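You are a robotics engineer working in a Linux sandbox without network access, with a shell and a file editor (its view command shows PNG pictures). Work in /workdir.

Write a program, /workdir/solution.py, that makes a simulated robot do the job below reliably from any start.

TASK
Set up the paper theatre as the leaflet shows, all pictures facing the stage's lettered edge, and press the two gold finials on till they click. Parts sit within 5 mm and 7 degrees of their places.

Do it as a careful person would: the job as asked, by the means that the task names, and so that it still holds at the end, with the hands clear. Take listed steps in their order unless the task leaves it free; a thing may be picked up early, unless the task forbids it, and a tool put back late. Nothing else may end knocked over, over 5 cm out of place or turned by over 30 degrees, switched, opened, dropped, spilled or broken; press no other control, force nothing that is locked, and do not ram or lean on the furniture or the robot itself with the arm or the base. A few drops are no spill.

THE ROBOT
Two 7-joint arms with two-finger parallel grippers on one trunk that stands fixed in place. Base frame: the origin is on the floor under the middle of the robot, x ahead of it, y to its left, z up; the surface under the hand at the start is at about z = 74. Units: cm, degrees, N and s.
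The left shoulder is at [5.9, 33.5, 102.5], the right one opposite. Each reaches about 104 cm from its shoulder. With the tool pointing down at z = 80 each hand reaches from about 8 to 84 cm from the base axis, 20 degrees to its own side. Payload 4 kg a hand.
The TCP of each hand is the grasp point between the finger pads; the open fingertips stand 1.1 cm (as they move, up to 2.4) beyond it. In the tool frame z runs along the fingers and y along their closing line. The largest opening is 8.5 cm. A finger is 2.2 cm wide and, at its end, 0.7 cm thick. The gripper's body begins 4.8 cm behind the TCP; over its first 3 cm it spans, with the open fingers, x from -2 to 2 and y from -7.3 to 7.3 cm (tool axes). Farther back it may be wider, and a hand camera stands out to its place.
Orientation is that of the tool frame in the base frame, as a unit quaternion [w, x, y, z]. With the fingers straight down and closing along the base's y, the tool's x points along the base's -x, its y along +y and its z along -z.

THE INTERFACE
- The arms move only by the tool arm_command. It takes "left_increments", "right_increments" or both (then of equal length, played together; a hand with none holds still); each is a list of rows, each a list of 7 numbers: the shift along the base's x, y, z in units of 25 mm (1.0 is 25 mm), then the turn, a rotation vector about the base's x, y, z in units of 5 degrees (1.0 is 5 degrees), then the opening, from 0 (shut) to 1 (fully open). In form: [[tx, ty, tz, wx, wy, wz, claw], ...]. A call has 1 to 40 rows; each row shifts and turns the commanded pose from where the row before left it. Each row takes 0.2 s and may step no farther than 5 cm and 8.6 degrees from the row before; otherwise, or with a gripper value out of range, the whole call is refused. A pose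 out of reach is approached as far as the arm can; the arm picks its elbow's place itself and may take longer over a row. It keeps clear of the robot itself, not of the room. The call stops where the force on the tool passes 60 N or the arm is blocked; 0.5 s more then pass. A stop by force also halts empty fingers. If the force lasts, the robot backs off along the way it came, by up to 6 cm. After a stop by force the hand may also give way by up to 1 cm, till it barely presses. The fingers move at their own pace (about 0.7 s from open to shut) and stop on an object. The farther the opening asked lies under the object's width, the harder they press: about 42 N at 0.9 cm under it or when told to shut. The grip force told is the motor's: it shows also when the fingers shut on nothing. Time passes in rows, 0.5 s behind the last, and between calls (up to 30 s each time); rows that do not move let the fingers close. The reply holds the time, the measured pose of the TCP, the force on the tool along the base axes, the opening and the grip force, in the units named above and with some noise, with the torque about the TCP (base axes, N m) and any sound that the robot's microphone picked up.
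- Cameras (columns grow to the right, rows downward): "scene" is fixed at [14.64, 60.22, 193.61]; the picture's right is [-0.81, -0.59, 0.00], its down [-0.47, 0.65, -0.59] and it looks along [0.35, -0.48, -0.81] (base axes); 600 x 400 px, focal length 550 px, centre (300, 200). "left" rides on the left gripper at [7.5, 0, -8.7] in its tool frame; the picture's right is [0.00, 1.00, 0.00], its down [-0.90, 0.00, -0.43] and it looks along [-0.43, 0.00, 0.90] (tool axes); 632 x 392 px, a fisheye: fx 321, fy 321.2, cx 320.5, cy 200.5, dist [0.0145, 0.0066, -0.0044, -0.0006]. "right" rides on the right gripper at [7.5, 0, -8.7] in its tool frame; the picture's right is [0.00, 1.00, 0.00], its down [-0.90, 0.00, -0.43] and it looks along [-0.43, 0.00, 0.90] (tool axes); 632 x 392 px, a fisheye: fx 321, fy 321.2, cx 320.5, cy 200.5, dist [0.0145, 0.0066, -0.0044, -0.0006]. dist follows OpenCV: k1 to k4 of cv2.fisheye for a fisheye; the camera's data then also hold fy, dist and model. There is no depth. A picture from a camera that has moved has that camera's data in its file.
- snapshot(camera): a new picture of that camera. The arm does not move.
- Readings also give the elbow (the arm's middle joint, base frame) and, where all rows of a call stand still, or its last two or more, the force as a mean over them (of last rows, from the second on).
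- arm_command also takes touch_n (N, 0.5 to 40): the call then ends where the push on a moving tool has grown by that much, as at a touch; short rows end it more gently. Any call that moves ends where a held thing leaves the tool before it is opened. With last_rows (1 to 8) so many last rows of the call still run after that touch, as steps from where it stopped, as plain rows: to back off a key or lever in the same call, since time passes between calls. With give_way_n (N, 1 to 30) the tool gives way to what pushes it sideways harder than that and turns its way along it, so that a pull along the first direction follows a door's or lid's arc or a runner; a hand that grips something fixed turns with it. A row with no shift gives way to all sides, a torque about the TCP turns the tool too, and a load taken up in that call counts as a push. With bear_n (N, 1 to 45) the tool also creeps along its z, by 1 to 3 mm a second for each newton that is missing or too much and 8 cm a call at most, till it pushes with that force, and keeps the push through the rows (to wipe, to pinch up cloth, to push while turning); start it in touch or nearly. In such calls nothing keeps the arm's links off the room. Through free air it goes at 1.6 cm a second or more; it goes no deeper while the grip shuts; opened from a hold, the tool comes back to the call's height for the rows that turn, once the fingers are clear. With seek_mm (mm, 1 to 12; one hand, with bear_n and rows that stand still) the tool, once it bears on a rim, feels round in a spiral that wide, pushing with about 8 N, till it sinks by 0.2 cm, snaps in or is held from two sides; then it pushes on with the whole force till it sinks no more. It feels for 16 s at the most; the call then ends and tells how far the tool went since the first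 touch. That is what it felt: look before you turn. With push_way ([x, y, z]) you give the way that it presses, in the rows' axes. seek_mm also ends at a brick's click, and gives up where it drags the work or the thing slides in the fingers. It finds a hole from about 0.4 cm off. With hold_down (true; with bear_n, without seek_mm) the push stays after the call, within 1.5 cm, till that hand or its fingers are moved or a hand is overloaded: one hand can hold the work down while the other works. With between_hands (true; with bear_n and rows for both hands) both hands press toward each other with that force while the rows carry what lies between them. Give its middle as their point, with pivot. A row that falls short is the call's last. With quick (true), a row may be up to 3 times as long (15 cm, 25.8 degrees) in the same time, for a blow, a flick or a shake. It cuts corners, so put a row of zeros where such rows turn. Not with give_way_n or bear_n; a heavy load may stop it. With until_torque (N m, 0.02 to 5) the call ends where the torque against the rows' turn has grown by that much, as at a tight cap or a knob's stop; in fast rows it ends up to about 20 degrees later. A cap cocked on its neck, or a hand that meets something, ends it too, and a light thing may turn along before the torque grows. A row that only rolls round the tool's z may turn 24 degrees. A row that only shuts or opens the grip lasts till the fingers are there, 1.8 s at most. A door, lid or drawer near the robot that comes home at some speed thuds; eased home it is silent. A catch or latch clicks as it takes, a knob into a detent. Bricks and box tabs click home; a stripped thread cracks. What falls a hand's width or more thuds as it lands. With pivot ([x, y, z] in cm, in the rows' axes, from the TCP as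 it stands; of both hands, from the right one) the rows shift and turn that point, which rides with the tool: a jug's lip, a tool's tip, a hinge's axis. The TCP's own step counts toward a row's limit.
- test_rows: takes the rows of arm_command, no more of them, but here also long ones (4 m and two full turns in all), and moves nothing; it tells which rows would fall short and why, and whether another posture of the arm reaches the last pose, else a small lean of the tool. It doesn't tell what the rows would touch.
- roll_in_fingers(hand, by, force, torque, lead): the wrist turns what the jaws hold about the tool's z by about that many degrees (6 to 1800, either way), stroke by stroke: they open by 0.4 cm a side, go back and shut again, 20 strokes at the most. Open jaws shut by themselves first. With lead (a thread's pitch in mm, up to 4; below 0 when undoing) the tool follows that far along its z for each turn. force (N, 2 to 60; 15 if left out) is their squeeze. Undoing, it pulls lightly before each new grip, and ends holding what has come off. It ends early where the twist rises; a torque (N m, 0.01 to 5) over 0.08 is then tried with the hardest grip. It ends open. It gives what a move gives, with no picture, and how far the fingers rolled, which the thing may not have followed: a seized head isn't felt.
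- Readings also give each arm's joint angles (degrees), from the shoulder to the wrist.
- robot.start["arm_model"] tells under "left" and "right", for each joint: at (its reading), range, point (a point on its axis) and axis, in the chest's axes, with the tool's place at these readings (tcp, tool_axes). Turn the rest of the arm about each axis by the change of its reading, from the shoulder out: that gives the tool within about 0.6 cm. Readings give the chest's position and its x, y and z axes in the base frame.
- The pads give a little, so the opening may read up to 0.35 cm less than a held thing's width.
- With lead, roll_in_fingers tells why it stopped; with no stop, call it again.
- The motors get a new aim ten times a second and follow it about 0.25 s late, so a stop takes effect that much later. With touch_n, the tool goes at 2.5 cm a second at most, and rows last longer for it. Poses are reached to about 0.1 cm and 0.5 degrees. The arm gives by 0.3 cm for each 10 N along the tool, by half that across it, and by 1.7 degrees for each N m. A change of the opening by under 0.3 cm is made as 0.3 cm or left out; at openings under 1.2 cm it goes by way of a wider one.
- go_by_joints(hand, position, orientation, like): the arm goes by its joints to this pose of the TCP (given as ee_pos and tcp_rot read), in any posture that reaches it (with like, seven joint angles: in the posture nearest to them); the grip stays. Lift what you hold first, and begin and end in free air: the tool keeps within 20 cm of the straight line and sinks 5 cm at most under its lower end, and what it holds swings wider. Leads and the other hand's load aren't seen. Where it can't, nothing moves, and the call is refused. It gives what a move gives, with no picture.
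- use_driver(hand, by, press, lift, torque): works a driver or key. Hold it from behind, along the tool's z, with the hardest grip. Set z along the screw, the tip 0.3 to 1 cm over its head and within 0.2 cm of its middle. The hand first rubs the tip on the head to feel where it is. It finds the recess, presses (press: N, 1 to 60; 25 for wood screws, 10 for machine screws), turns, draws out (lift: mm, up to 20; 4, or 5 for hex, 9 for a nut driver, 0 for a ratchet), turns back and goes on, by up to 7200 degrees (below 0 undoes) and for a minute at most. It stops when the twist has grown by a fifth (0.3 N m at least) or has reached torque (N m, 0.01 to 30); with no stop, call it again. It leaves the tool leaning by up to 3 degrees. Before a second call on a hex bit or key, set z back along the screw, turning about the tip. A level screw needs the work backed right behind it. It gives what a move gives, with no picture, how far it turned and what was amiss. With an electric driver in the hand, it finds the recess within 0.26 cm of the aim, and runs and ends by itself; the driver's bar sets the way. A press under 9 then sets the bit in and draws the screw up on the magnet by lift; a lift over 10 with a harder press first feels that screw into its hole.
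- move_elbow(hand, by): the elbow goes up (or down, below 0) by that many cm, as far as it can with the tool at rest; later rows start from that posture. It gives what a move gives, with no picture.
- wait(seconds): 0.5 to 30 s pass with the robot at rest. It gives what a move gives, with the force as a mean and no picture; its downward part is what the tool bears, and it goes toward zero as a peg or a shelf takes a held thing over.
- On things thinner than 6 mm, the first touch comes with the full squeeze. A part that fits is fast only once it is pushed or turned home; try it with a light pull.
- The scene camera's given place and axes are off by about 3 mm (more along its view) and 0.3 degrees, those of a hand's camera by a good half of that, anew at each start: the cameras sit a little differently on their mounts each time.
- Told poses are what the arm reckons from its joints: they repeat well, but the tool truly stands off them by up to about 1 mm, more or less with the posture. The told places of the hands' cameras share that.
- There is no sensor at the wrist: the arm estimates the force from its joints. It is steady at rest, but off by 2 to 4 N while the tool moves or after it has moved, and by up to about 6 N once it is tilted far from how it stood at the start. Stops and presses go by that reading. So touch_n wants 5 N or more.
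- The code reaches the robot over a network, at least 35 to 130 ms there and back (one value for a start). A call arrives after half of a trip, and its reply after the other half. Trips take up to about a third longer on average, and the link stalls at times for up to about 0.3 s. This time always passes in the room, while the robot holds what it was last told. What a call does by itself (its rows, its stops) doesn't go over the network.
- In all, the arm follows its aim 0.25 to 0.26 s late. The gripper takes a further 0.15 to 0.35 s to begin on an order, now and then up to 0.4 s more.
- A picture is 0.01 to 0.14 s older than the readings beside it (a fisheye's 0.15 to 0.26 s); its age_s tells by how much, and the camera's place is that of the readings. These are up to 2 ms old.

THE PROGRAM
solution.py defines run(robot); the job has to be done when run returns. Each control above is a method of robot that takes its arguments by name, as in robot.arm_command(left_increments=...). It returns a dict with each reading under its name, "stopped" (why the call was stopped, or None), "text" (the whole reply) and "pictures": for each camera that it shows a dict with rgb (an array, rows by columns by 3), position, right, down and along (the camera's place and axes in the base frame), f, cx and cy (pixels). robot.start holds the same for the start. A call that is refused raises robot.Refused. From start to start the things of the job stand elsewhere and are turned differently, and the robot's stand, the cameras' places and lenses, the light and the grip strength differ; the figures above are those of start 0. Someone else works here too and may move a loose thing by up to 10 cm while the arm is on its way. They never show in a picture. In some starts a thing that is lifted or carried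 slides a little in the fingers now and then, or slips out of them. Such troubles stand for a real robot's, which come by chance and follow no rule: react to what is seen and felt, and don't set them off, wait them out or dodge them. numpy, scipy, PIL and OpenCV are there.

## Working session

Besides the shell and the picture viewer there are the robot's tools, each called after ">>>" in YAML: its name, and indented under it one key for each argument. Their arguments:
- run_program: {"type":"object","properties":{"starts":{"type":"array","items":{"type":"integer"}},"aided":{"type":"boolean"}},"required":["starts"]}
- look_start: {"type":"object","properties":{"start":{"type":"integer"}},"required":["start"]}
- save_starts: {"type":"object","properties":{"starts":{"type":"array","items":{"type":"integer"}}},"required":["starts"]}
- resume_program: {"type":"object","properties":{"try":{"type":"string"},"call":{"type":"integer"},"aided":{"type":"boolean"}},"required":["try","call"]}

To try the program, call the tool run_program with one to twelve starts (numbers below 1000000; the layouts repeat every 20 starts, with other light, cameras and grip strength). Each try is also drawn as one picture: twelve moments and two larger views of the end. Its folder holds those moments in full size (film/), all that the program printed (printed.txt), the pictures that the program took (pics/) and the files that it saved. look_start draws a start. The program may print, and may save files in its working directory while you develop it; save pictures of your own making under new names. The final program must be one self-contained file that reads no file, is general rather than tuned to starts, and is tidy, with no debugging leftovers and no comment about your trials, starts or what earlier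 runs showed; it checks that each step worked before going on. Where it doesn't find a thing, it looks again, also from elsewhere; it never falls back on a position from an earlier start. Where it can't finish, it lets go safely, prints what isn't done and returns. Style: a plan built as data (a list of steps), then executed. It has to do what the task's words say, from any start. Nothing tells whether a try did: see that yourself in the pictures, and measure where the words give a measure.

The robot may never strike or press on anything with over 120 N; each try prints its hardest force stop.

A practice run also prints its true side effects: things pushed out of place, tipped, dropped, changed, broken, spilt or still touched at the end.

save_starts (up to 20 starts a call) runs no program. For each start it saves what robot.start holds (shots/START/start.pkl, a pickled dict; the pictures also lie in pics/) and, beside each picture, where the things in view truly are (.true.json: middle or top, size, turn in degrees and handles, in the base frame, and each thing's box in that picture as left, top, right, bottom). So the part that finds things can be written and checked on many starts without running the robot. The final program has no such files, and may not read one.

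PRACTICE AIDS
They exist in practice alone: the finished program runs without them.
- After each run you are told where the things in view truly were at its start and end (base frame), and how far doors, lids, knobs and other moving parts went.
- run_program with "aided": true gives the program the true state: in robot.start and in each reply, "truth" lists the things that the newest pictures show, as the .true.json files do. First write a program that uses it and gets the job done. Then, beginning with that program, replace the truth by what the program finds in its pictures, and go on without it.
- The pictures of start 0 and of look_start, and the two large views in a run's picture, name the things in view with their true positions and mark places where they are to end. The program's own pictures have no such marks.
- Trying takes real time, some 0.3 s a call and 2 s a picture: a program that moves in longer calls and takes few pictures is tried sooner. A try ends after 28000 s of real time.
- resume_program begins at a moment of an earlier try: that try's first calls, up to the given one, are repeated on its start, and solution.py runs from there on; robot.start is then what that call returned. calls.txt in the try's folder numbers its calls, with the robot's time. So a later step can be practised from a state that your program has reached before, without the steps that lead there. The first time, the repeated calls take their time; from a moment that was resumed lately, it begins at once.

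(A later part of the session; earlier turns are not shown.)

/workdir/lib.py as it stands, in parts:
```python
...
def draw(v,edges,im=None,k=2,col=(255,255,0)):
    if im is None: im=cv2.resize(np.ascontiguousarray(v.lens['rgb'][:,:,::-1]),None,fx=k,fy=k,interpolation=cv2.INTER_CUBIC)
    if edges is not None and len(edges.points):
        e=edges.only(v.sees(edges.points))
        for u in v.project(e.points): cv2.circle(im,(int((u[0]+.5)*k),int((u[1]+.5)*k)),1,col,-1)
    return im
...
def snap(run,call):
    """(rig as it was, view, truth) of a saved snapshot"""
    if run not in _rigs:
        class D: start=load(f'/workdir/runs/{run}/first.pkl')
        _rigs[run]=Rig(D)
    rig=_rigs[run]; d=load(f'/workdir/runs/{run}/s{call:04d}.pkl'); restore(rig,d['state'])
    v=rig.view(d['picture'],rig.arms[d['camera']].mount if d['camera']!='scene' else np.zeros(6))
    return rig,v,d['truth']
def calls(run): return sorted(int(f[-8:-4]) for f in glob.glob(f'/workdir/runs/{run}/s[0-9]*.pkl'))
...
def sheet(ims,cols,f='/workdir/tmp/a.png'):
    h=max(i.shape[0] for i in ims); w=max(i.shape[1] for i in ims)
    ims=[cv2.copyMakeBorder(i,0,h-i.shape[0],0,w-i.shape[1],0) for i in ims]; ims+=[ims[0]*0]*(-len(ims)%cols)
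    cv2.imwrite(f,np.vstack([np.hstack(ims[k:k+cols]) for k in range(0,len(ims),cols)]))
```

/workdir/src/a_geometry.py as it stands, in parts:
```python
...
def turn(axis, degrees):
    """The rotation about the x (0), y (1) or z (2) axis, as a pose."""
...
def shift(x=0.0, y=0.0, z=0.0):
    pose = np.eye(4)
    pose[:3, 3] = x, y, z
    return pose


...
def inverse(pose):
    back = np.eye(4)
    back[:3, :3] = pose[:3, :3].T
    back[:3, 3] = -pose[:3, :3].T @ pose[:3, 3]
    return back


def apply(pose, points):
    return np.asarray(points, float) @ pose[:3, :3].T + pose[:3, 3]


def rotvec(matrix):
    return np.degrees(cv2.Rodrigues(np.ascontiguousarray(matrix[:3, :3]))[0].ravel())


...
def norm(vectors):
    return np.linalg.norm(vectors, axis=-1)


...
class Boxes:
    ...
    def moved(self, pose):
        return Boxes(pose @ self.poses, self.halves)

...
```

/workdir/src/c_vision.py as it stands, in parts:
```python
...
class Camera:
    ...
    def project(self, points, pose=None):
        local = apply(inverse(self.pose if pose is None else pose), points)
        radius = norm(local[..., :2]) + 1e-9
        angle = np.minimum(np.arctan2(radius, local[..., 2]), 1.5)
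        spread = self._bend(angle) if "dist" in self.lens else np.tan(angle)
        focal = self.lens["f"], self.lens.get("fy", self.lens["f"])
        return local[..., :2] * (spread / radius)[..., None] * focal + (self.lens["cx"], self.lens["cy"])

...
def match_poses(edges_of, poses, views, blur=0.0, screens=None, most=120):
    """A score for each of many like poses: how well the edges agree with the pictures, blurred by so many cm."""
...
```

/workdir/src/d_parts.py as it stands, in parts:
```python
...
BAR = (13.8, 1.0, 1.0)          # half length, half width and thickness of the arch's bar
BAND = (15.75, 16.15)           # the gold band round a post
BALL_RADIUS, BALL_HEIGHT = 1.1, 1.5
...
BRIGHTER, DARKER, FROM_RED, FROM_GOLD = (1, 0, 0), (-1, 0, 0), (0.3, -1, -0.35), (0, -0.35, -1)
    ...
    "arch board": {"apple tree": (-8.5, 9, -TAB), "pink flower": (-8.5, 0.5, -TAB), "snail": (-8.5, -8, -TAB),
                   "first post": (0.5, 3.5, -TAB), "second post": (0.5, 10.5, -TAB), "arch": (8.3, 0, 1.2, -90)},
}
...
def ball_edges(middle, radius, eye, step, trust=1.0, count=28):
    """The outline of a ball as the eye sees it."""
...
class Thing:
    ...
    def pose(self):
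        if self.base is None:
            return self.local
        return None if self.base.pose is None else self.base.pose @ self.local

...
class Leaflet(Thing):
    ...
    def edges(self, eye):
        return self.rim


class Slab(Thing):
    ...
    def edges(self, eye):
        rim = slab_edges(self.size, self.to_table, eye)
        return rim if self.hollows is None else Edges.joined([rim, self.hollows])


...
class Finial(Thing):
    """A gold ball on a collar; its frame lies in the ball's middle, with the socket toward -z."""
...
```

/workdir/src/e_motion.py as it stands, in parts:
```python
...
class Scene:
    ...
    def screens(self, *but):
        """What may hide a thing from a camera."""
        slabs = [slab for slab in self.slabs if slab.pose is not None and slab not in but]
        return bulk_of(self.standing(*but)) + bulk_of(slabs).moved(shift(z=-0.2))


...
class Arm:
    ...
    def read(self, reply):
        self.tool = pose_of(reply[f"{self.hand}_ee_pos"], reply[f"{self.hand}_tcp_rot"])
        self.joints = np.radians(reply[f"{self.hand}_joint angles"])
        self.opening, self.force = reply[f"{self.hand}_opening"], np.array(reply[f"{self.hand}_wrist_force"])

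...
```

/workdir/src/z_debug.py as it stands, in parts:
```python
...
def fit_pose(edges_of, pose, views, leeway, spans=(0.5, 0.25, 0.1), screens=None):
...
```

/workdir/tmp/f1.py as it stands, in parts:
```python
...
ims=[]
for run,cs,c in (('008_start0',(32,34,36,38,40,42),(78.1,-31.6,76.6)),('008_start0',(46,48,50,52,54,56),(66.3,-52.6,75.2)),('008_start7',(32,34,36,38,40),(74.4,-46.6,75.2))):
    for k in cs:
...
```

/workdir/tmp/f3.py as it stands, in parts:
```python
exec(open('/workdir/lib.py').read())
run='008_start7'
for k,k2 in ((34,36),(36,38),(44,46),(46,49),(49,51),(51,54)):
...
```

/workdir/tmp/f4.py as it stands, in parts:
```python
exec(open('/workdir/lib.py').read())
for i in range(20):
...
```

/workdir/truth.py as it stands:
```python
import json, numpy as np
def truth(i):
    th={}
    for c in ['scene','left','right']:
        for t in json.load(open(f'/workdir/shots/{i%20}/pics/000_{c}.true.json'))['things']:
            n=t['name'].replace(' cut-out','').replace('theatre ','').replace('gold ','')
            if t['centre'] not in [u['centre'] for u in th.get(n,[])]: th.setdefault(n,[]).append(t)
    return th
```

View /workdir/tmp/a.png

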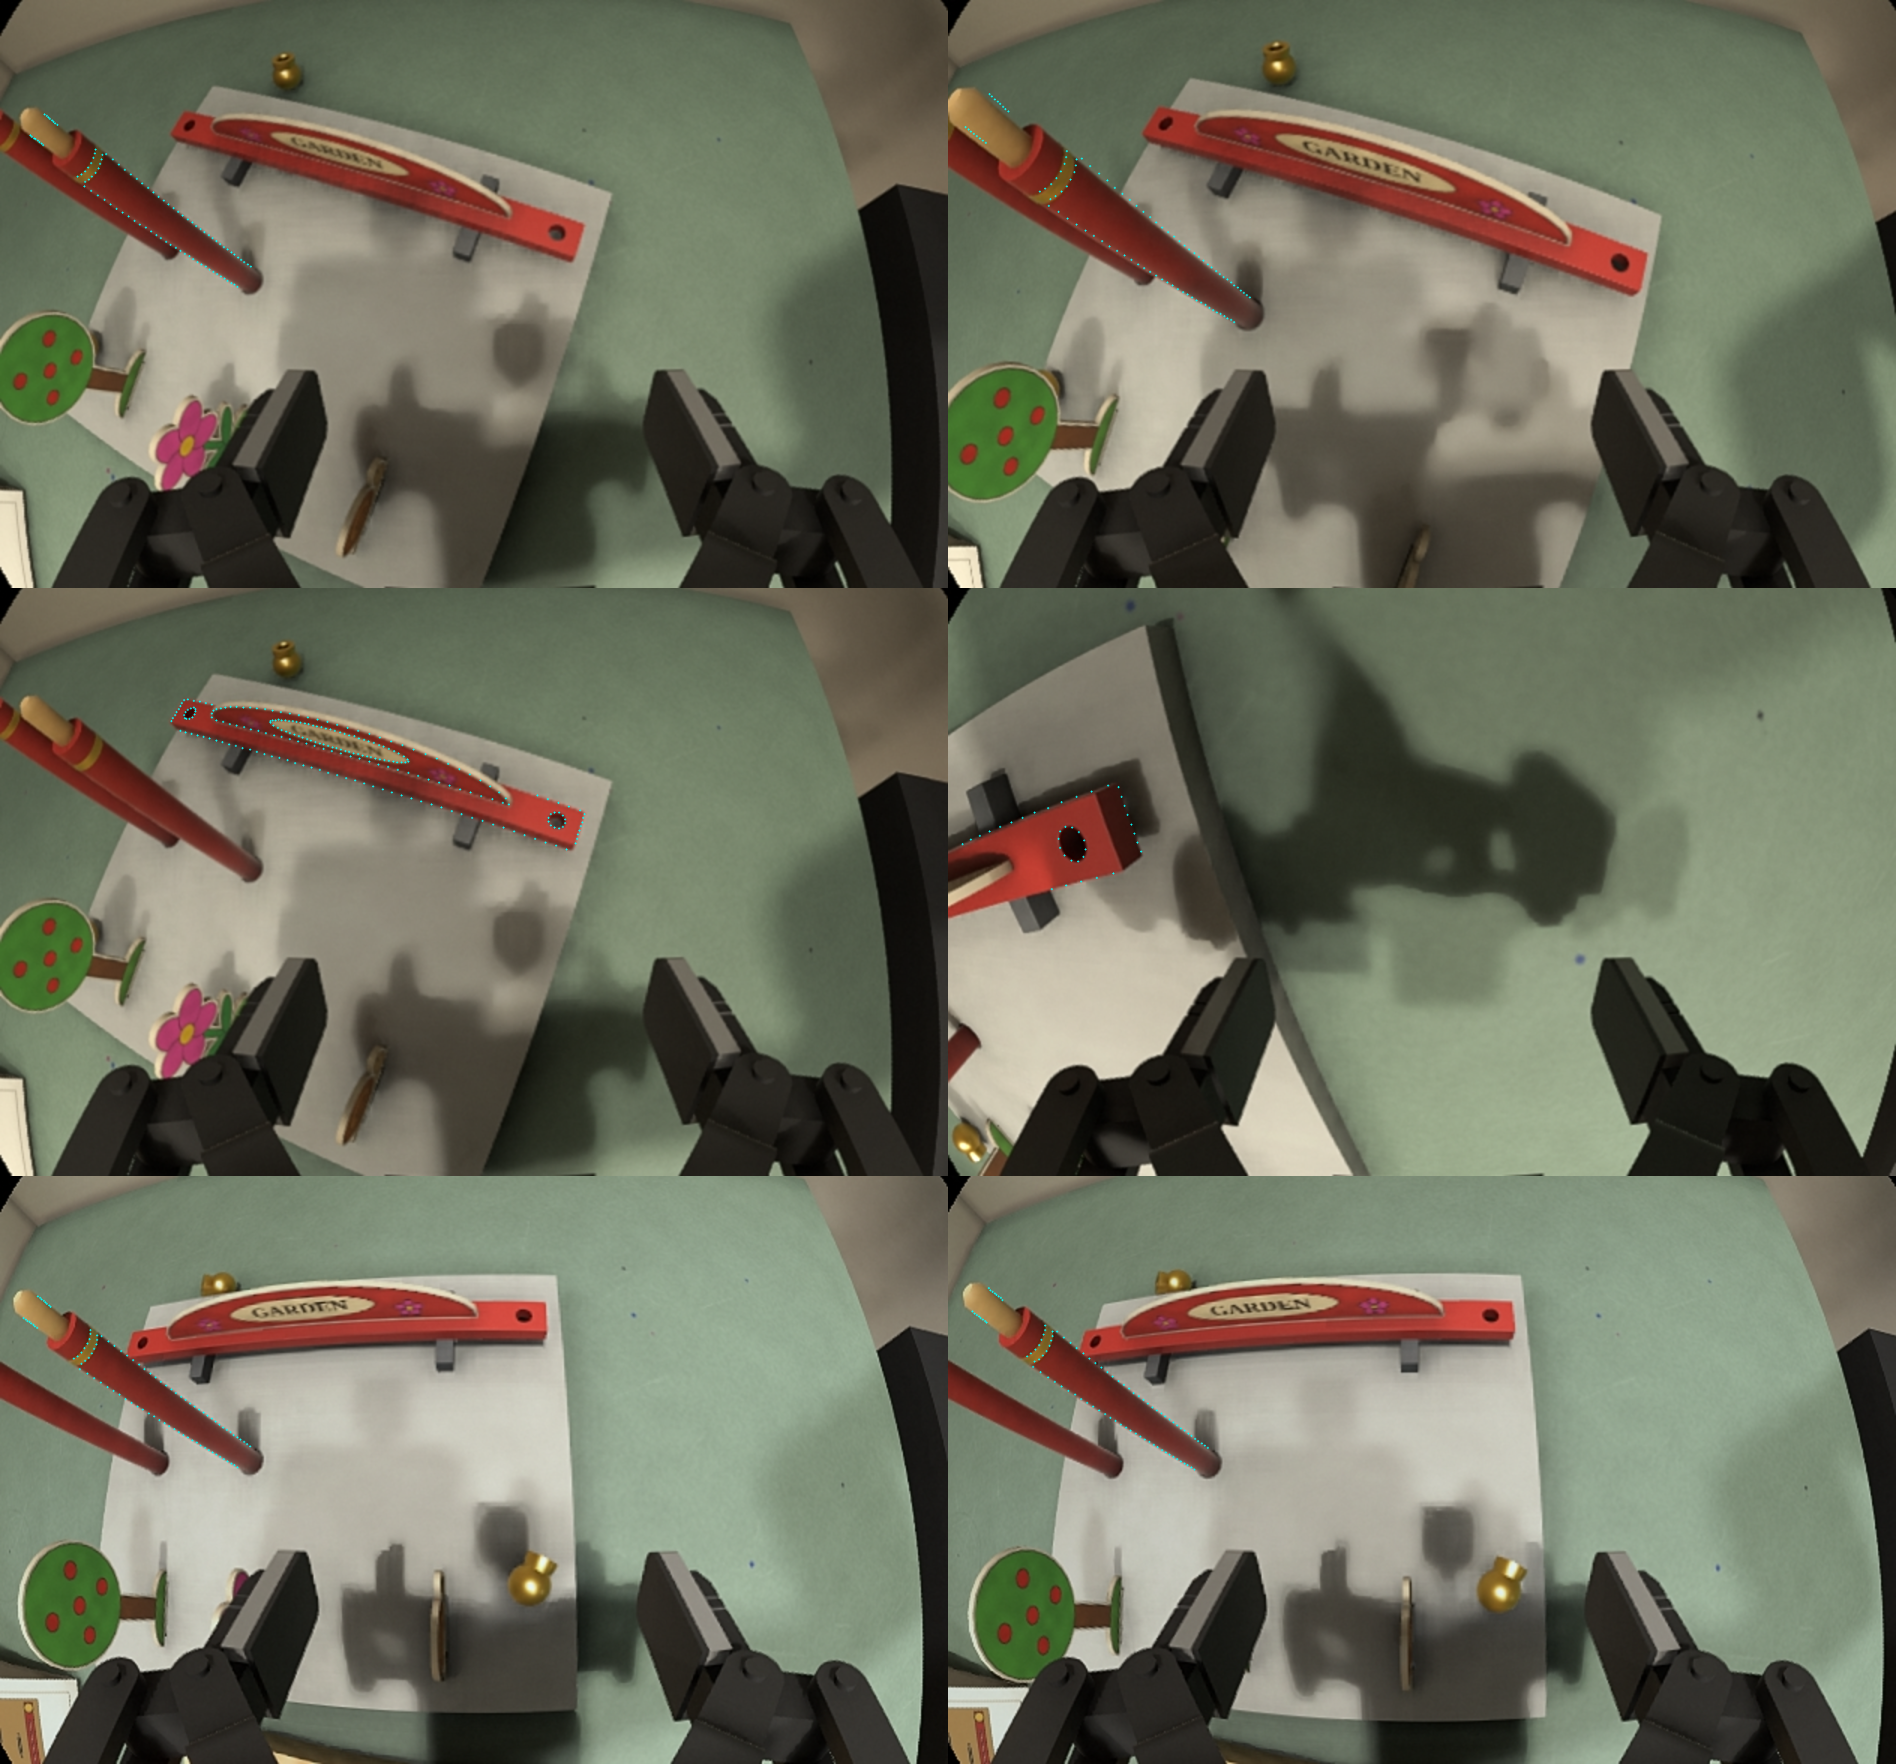

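```bash
cd /workdir && sed -i 's/^BAND = (15.75, 16.15) /BAND = (15.63, 16.03) /' src/d_parts.py && cat > tmp/f5.py <<'E'
exec(open('/workdir/lib.py').read())
ims=[]
for run in ('008_start0','008_start7'):
    V={k:snap(run,k)[1] for k in calls(run) if 14<=k}
    rig=snap(run,30)[0]; sc=rig.scene; print(rig.arms['right'].mount)
    p=sc.parts['first post']
    f=fit_pose(p.edges,p.pose,[V[k] for k in (16,18,20,22,24)],p.leeway,screens=sc.screens(p))
    for k in (16,18,20,22,24):
        g=fit_pose(p.edges,f.pose,[V[k]],p.leeway,screens=sc.screens(p))
        print(k,f'{g.share:.2f}',g.count,apply(inverse(f.pose)@g.pose,(0,0,19))-(0,0,19),apply(inverse(f.pose),V[k].eye),V[k].lens['age_s'],V[k].project(apply(f.pose,(0,0,19))))
def sphere(n):
    i=np.arange(n)+.5; z=1-2*i/n; a=i*np.pi*(3-5**.5)
    return [turn(2,np.degrees(a_))@turn(1,np.degrees(np.arccos(z_))) for z_,a_ in zip(z,a)]
F=Finial('f')
for run,cs,c in (('008_start0',(32,34,36,38,40,42),(78.1,-31.6,76.6)),('008_start0',(46,48,50,52,54,56),(66.3,-52.6,75.2)),('008_start7',(32,34,36,38,40),(74.4,-46.6,75.2)),('008_start7',(42,44,46,49,51,54),(52.8,-26.4,76.6))):
    vs=[snap(run,k)[1] for k in cs]
    t=time.time()
    b=fit_pose(lambda e:ball_edges(np.zeros(3),1.1,e,FROM_GOLD,0.),shift(*c),vs[:3],(.5,.5,.5,0,0,0))
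    sc=[match_poses(F.edges,[b.pose@R],vs[:3],0.1)[0] for R in sphere(150)]
    f=fit_pose(F.edges,b.pose@sphere(150)[np.argmax(sc)],vs,(.2,.2,.2,15,15,0),(.3,.15,.1))
    print(run,b.share,b.pose[:3,3],f.share,f.count,f.pose[:3,3],f.pose[:3,2],np.degrees(np.arccos(f.pose[2,2])),f.spread,time.time()-t)
    for v in vs:
        g=fit_pose(F.edges,f.pose,[v],(.2,.2,.2,15,15,0),(.3,.15,.1)); d=inverse(f.pose)@g.pose
        print('   ',f'{g.share:.2f}',g.count,g.pose[:3,3]-f.pose[:3,3],'range',round(norm(g.pose[:3,3]-v.eye)-norm(f.pose[:3,3]-v.eye),2),rotvec(d),g.spread)
        im=draw(v,F.edges(apply(inverse(g.pose),v.eye)).moved(g.pose),k=3); u=(v.project(g.pose[:3,3])*3).astype(int)
        im=cv2.copyMakeBorder(im,150,150,150,150,0); ims.append(im[u[1]:u[1]+300,u[0]:u[0]+300])
sheet(ims,6)
E
python3 tmp/f5.py
```

```text
[-0.06  0.06  0.11 -0.   -0.02  0.  ]
16 0.73 72 [-0.12  0.03 -0.  ] [ -2.83 -15.45  26.68] 0.224 [17.62 74.29]
18 0.78 76 [-0.1   0.02 -0.  ] [-1.88 -9.99 23.41] 0.243 [ 6.7  62.83]
20 0.89 87 [-0.01 -0.01 -0.  ] [-8.64 -4.93 23.71] 0.215 [586.37  25.46]
22 0.87 85 [ 0.    0.02 -0.  ] [-1.07 -5.91 26.28] 0.237 [320.33  59.65]
24 0.64 63 [-0.   0.1 -0. ] [-0.37 -1.86 27.83] 0.218 [320.78 100.28]
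[ 0.16 -0.07  0.21 -0.04 -0.13 -0.01]
16 0.97 95 [-0.02 -0.   -0.  ] [ -7.41 -13.53  26.44] 0.168 [11.58 79.85]
18 0.94 92 [-0.01  0.   -0.  ] [ -7.07 -12.56  25.88] 0.183 [12.94 75.48]
20 0.87 85 [ 0.04  0.   -0.01] [-9.72 -1.61 23.57] 0.168 [589.52  22.23]
22 0.89 87 [ 0.03 -0.01 -0.  ] [-2.9  -5.14 26.05] 0.165 [317.25  56.43]
24 0.60 59 [ 0.02  0.05 -0.  ] [-0.87 -1.59 27.63] 0.17 [319.24 101.6 ]
008_start0 0.75 [ 78.   -31.91  76.6 ] 0.8961538461538462 233 [ 77.98 -31.94  76.63] [-0.26 -0.96 -0.1 ] 95.56004131396517 [0.01 0.01 0.01 0.5  0.72 0.  ] 0.8227438926696777
    0.98 43 [ 0.02 -0.02 -0.14] range 0.14 [-0.38  1.76  0.  ] [0.11 0.02 0.02 0.97 2.53 0.  ]
    1.00 44 [ 0.11  0.03 -0.09] range 0.12 [-1.24  1.39  0.  ] [0.12 0.05 0.03 1.77 3.31 0.  ]
    1.00 49 [ 0.01 -0.02 -0.06] range 0.06 [-0.97  1.1  -0.  ] [0.07 0.03 0.08 1.16 1.78 0.  ]
    1.00 51 [-0.02 -0.04 -0.05] range 0.07 [ 0.57  0.95 -0.  ] [0.07 0.03 0.07 1.19 1.88 0.  ]
    0.94 32 [0.02 0.12 0.02] range 0.09 [-0.11 -1.08  0.  ] [0.05 0.03 0.07 1.15 1.52 0.  ]
    1.00 37 [-0.03  0.05 -0.05] range 0.08 [-0.43 -0.39  0.  ] [0.07 0.04 0.06 1.43 2.27 0.  ]
008_start0 0.7142857142857143 [ 66.29 -52.68  75.1 ] 0.6982456140350877 199 [ 66.34 -52.69  75.07] [ 0.05  0.34 -0.94] 160.17586779242515 [0.01 0.01 0.01 0.67 0.72 0.  ] 0.844853401184082
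    0.79 33 [-0.05  0.02 -0.05] range 0.05 [0.35 0.98 0.  ] [0.04 0.03 0.13 1.52 1.95 0.  ]
    0.98 45 [-0.03  0.03 -0.02] range -0.0 [ 2.06  0.12 -0.  ] [0.02 0.07 0.09 1.91 1.2  0.  ]
    1.00 54 [-0.01 -0.05 -0.05] range 0.07 [ 0.08 -0.05 -0.  ] [0.08 0.03 0.06 1.16 1.69 0.  ]
    0.94 50 [-0.02 -0.04 -0.04] range 0.04 [0.41 0.81 0.  ] [0.04 0.04 0.04 1.03 1.16 0.  ]
    0.96 43 [ 0.15  0.02 -0.06] range 0.14 [3.01 0.53 0.  ] [0.03 0.1  0.04 5.06 1.5  0.  ]
    0.98 43 [ 0.09 -0.02 -0.05] range 0.09 [3.21 3.52 0.  ] [0.07 0.08 0.04 3.66 3.3  0.  ]
008_start7 0.6309523809523809 [ 74.27 -46.47  75.06] 0.8533333333333334 192 [ 74.24 -46.45  75.09] [-0.74 -0.22 -0.64] 129.72753611116175 [0.01 0.01 0.01 0.47 0.87 0.  ] 0.9509673118591309
    0.93 40 [-0.01  0.02 -0.05] range 0.05 [ 0.74 -0.62  0.  ] [0.08 0.02 0.06 1.07 4.27 0.  ]
    0.95 41 [ 0.02 -0.02 -0.04] range 0.04 [ 0.76 -2.07 -0.  ] [0.06 0.01 0.01 0.87 2.55 0.  ]
    0.70 32 [ 0.03 -0.02 -0.  ] range 0.02 [-0.47 -0.51 -0.  ] [0.05 0.04 0.03 1.75 2.91 0.  ]
    0.95 39 [-0.01  0.04 -0.  ] range 0.0 [ 0.76 -2.03  0.  ] [0.08 0.01 0.03 0.84 3.75 0.  ]
    0.93 39 [ 0.01 -0.01  0.01] range -0.0 [ 0.6  -0.86 -0.  ] [0.08 0.02 0.03 1.09 4.04 0.  ]
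008_start7 0.7738095238095238 [ 52.92 -26.08  76.62] 0.8055555555555556 203 [ 52.9  -26.07  76.67] [ 0.46  0.88 -0.09] 95.32795088194969 [0.01 0.01 0.01 0.47 0.6  0.  ] 0.9944500923156738
    0.93 41 [ 0.04  0.02 -0.16] range 0.17 [0.46 0.5  0.  ] [0.07 0.01 0.02 0.69 2.27 0.  ]
    0.98 42 [ 0.    0.   -0.07] range 0.06 [ 2.68  2.99 -0.  ] [0.04 0.04 0.02 2.34 2.63 0.  ]
    0.90 38 [-0.01  0.02  0.01] range -0.02 [-1.24 -0.86  0.  ] [0.05 0.04 0.03 2.08 2.75 0.  ]
    1.00 33 [-0.05 -0.09 -0.03] range 0.1 [ 0.    0.19 -0.  ] [0.05 0.01 0.07 1.02 1.42 0.  ]
    0.95 41 [ 0.03 -0.03  0.01] range 0.03 [-1.55 -0.96  0.  ] [0.03 0.06 0.02 3.41 2.   0.  ]
    0.76 34 [-0.07  0.01 -0.07] range 0.08 [0.65 0.77 0.  ] [0.05 0.05 0.03 3.15 2.9  0.  ]
```

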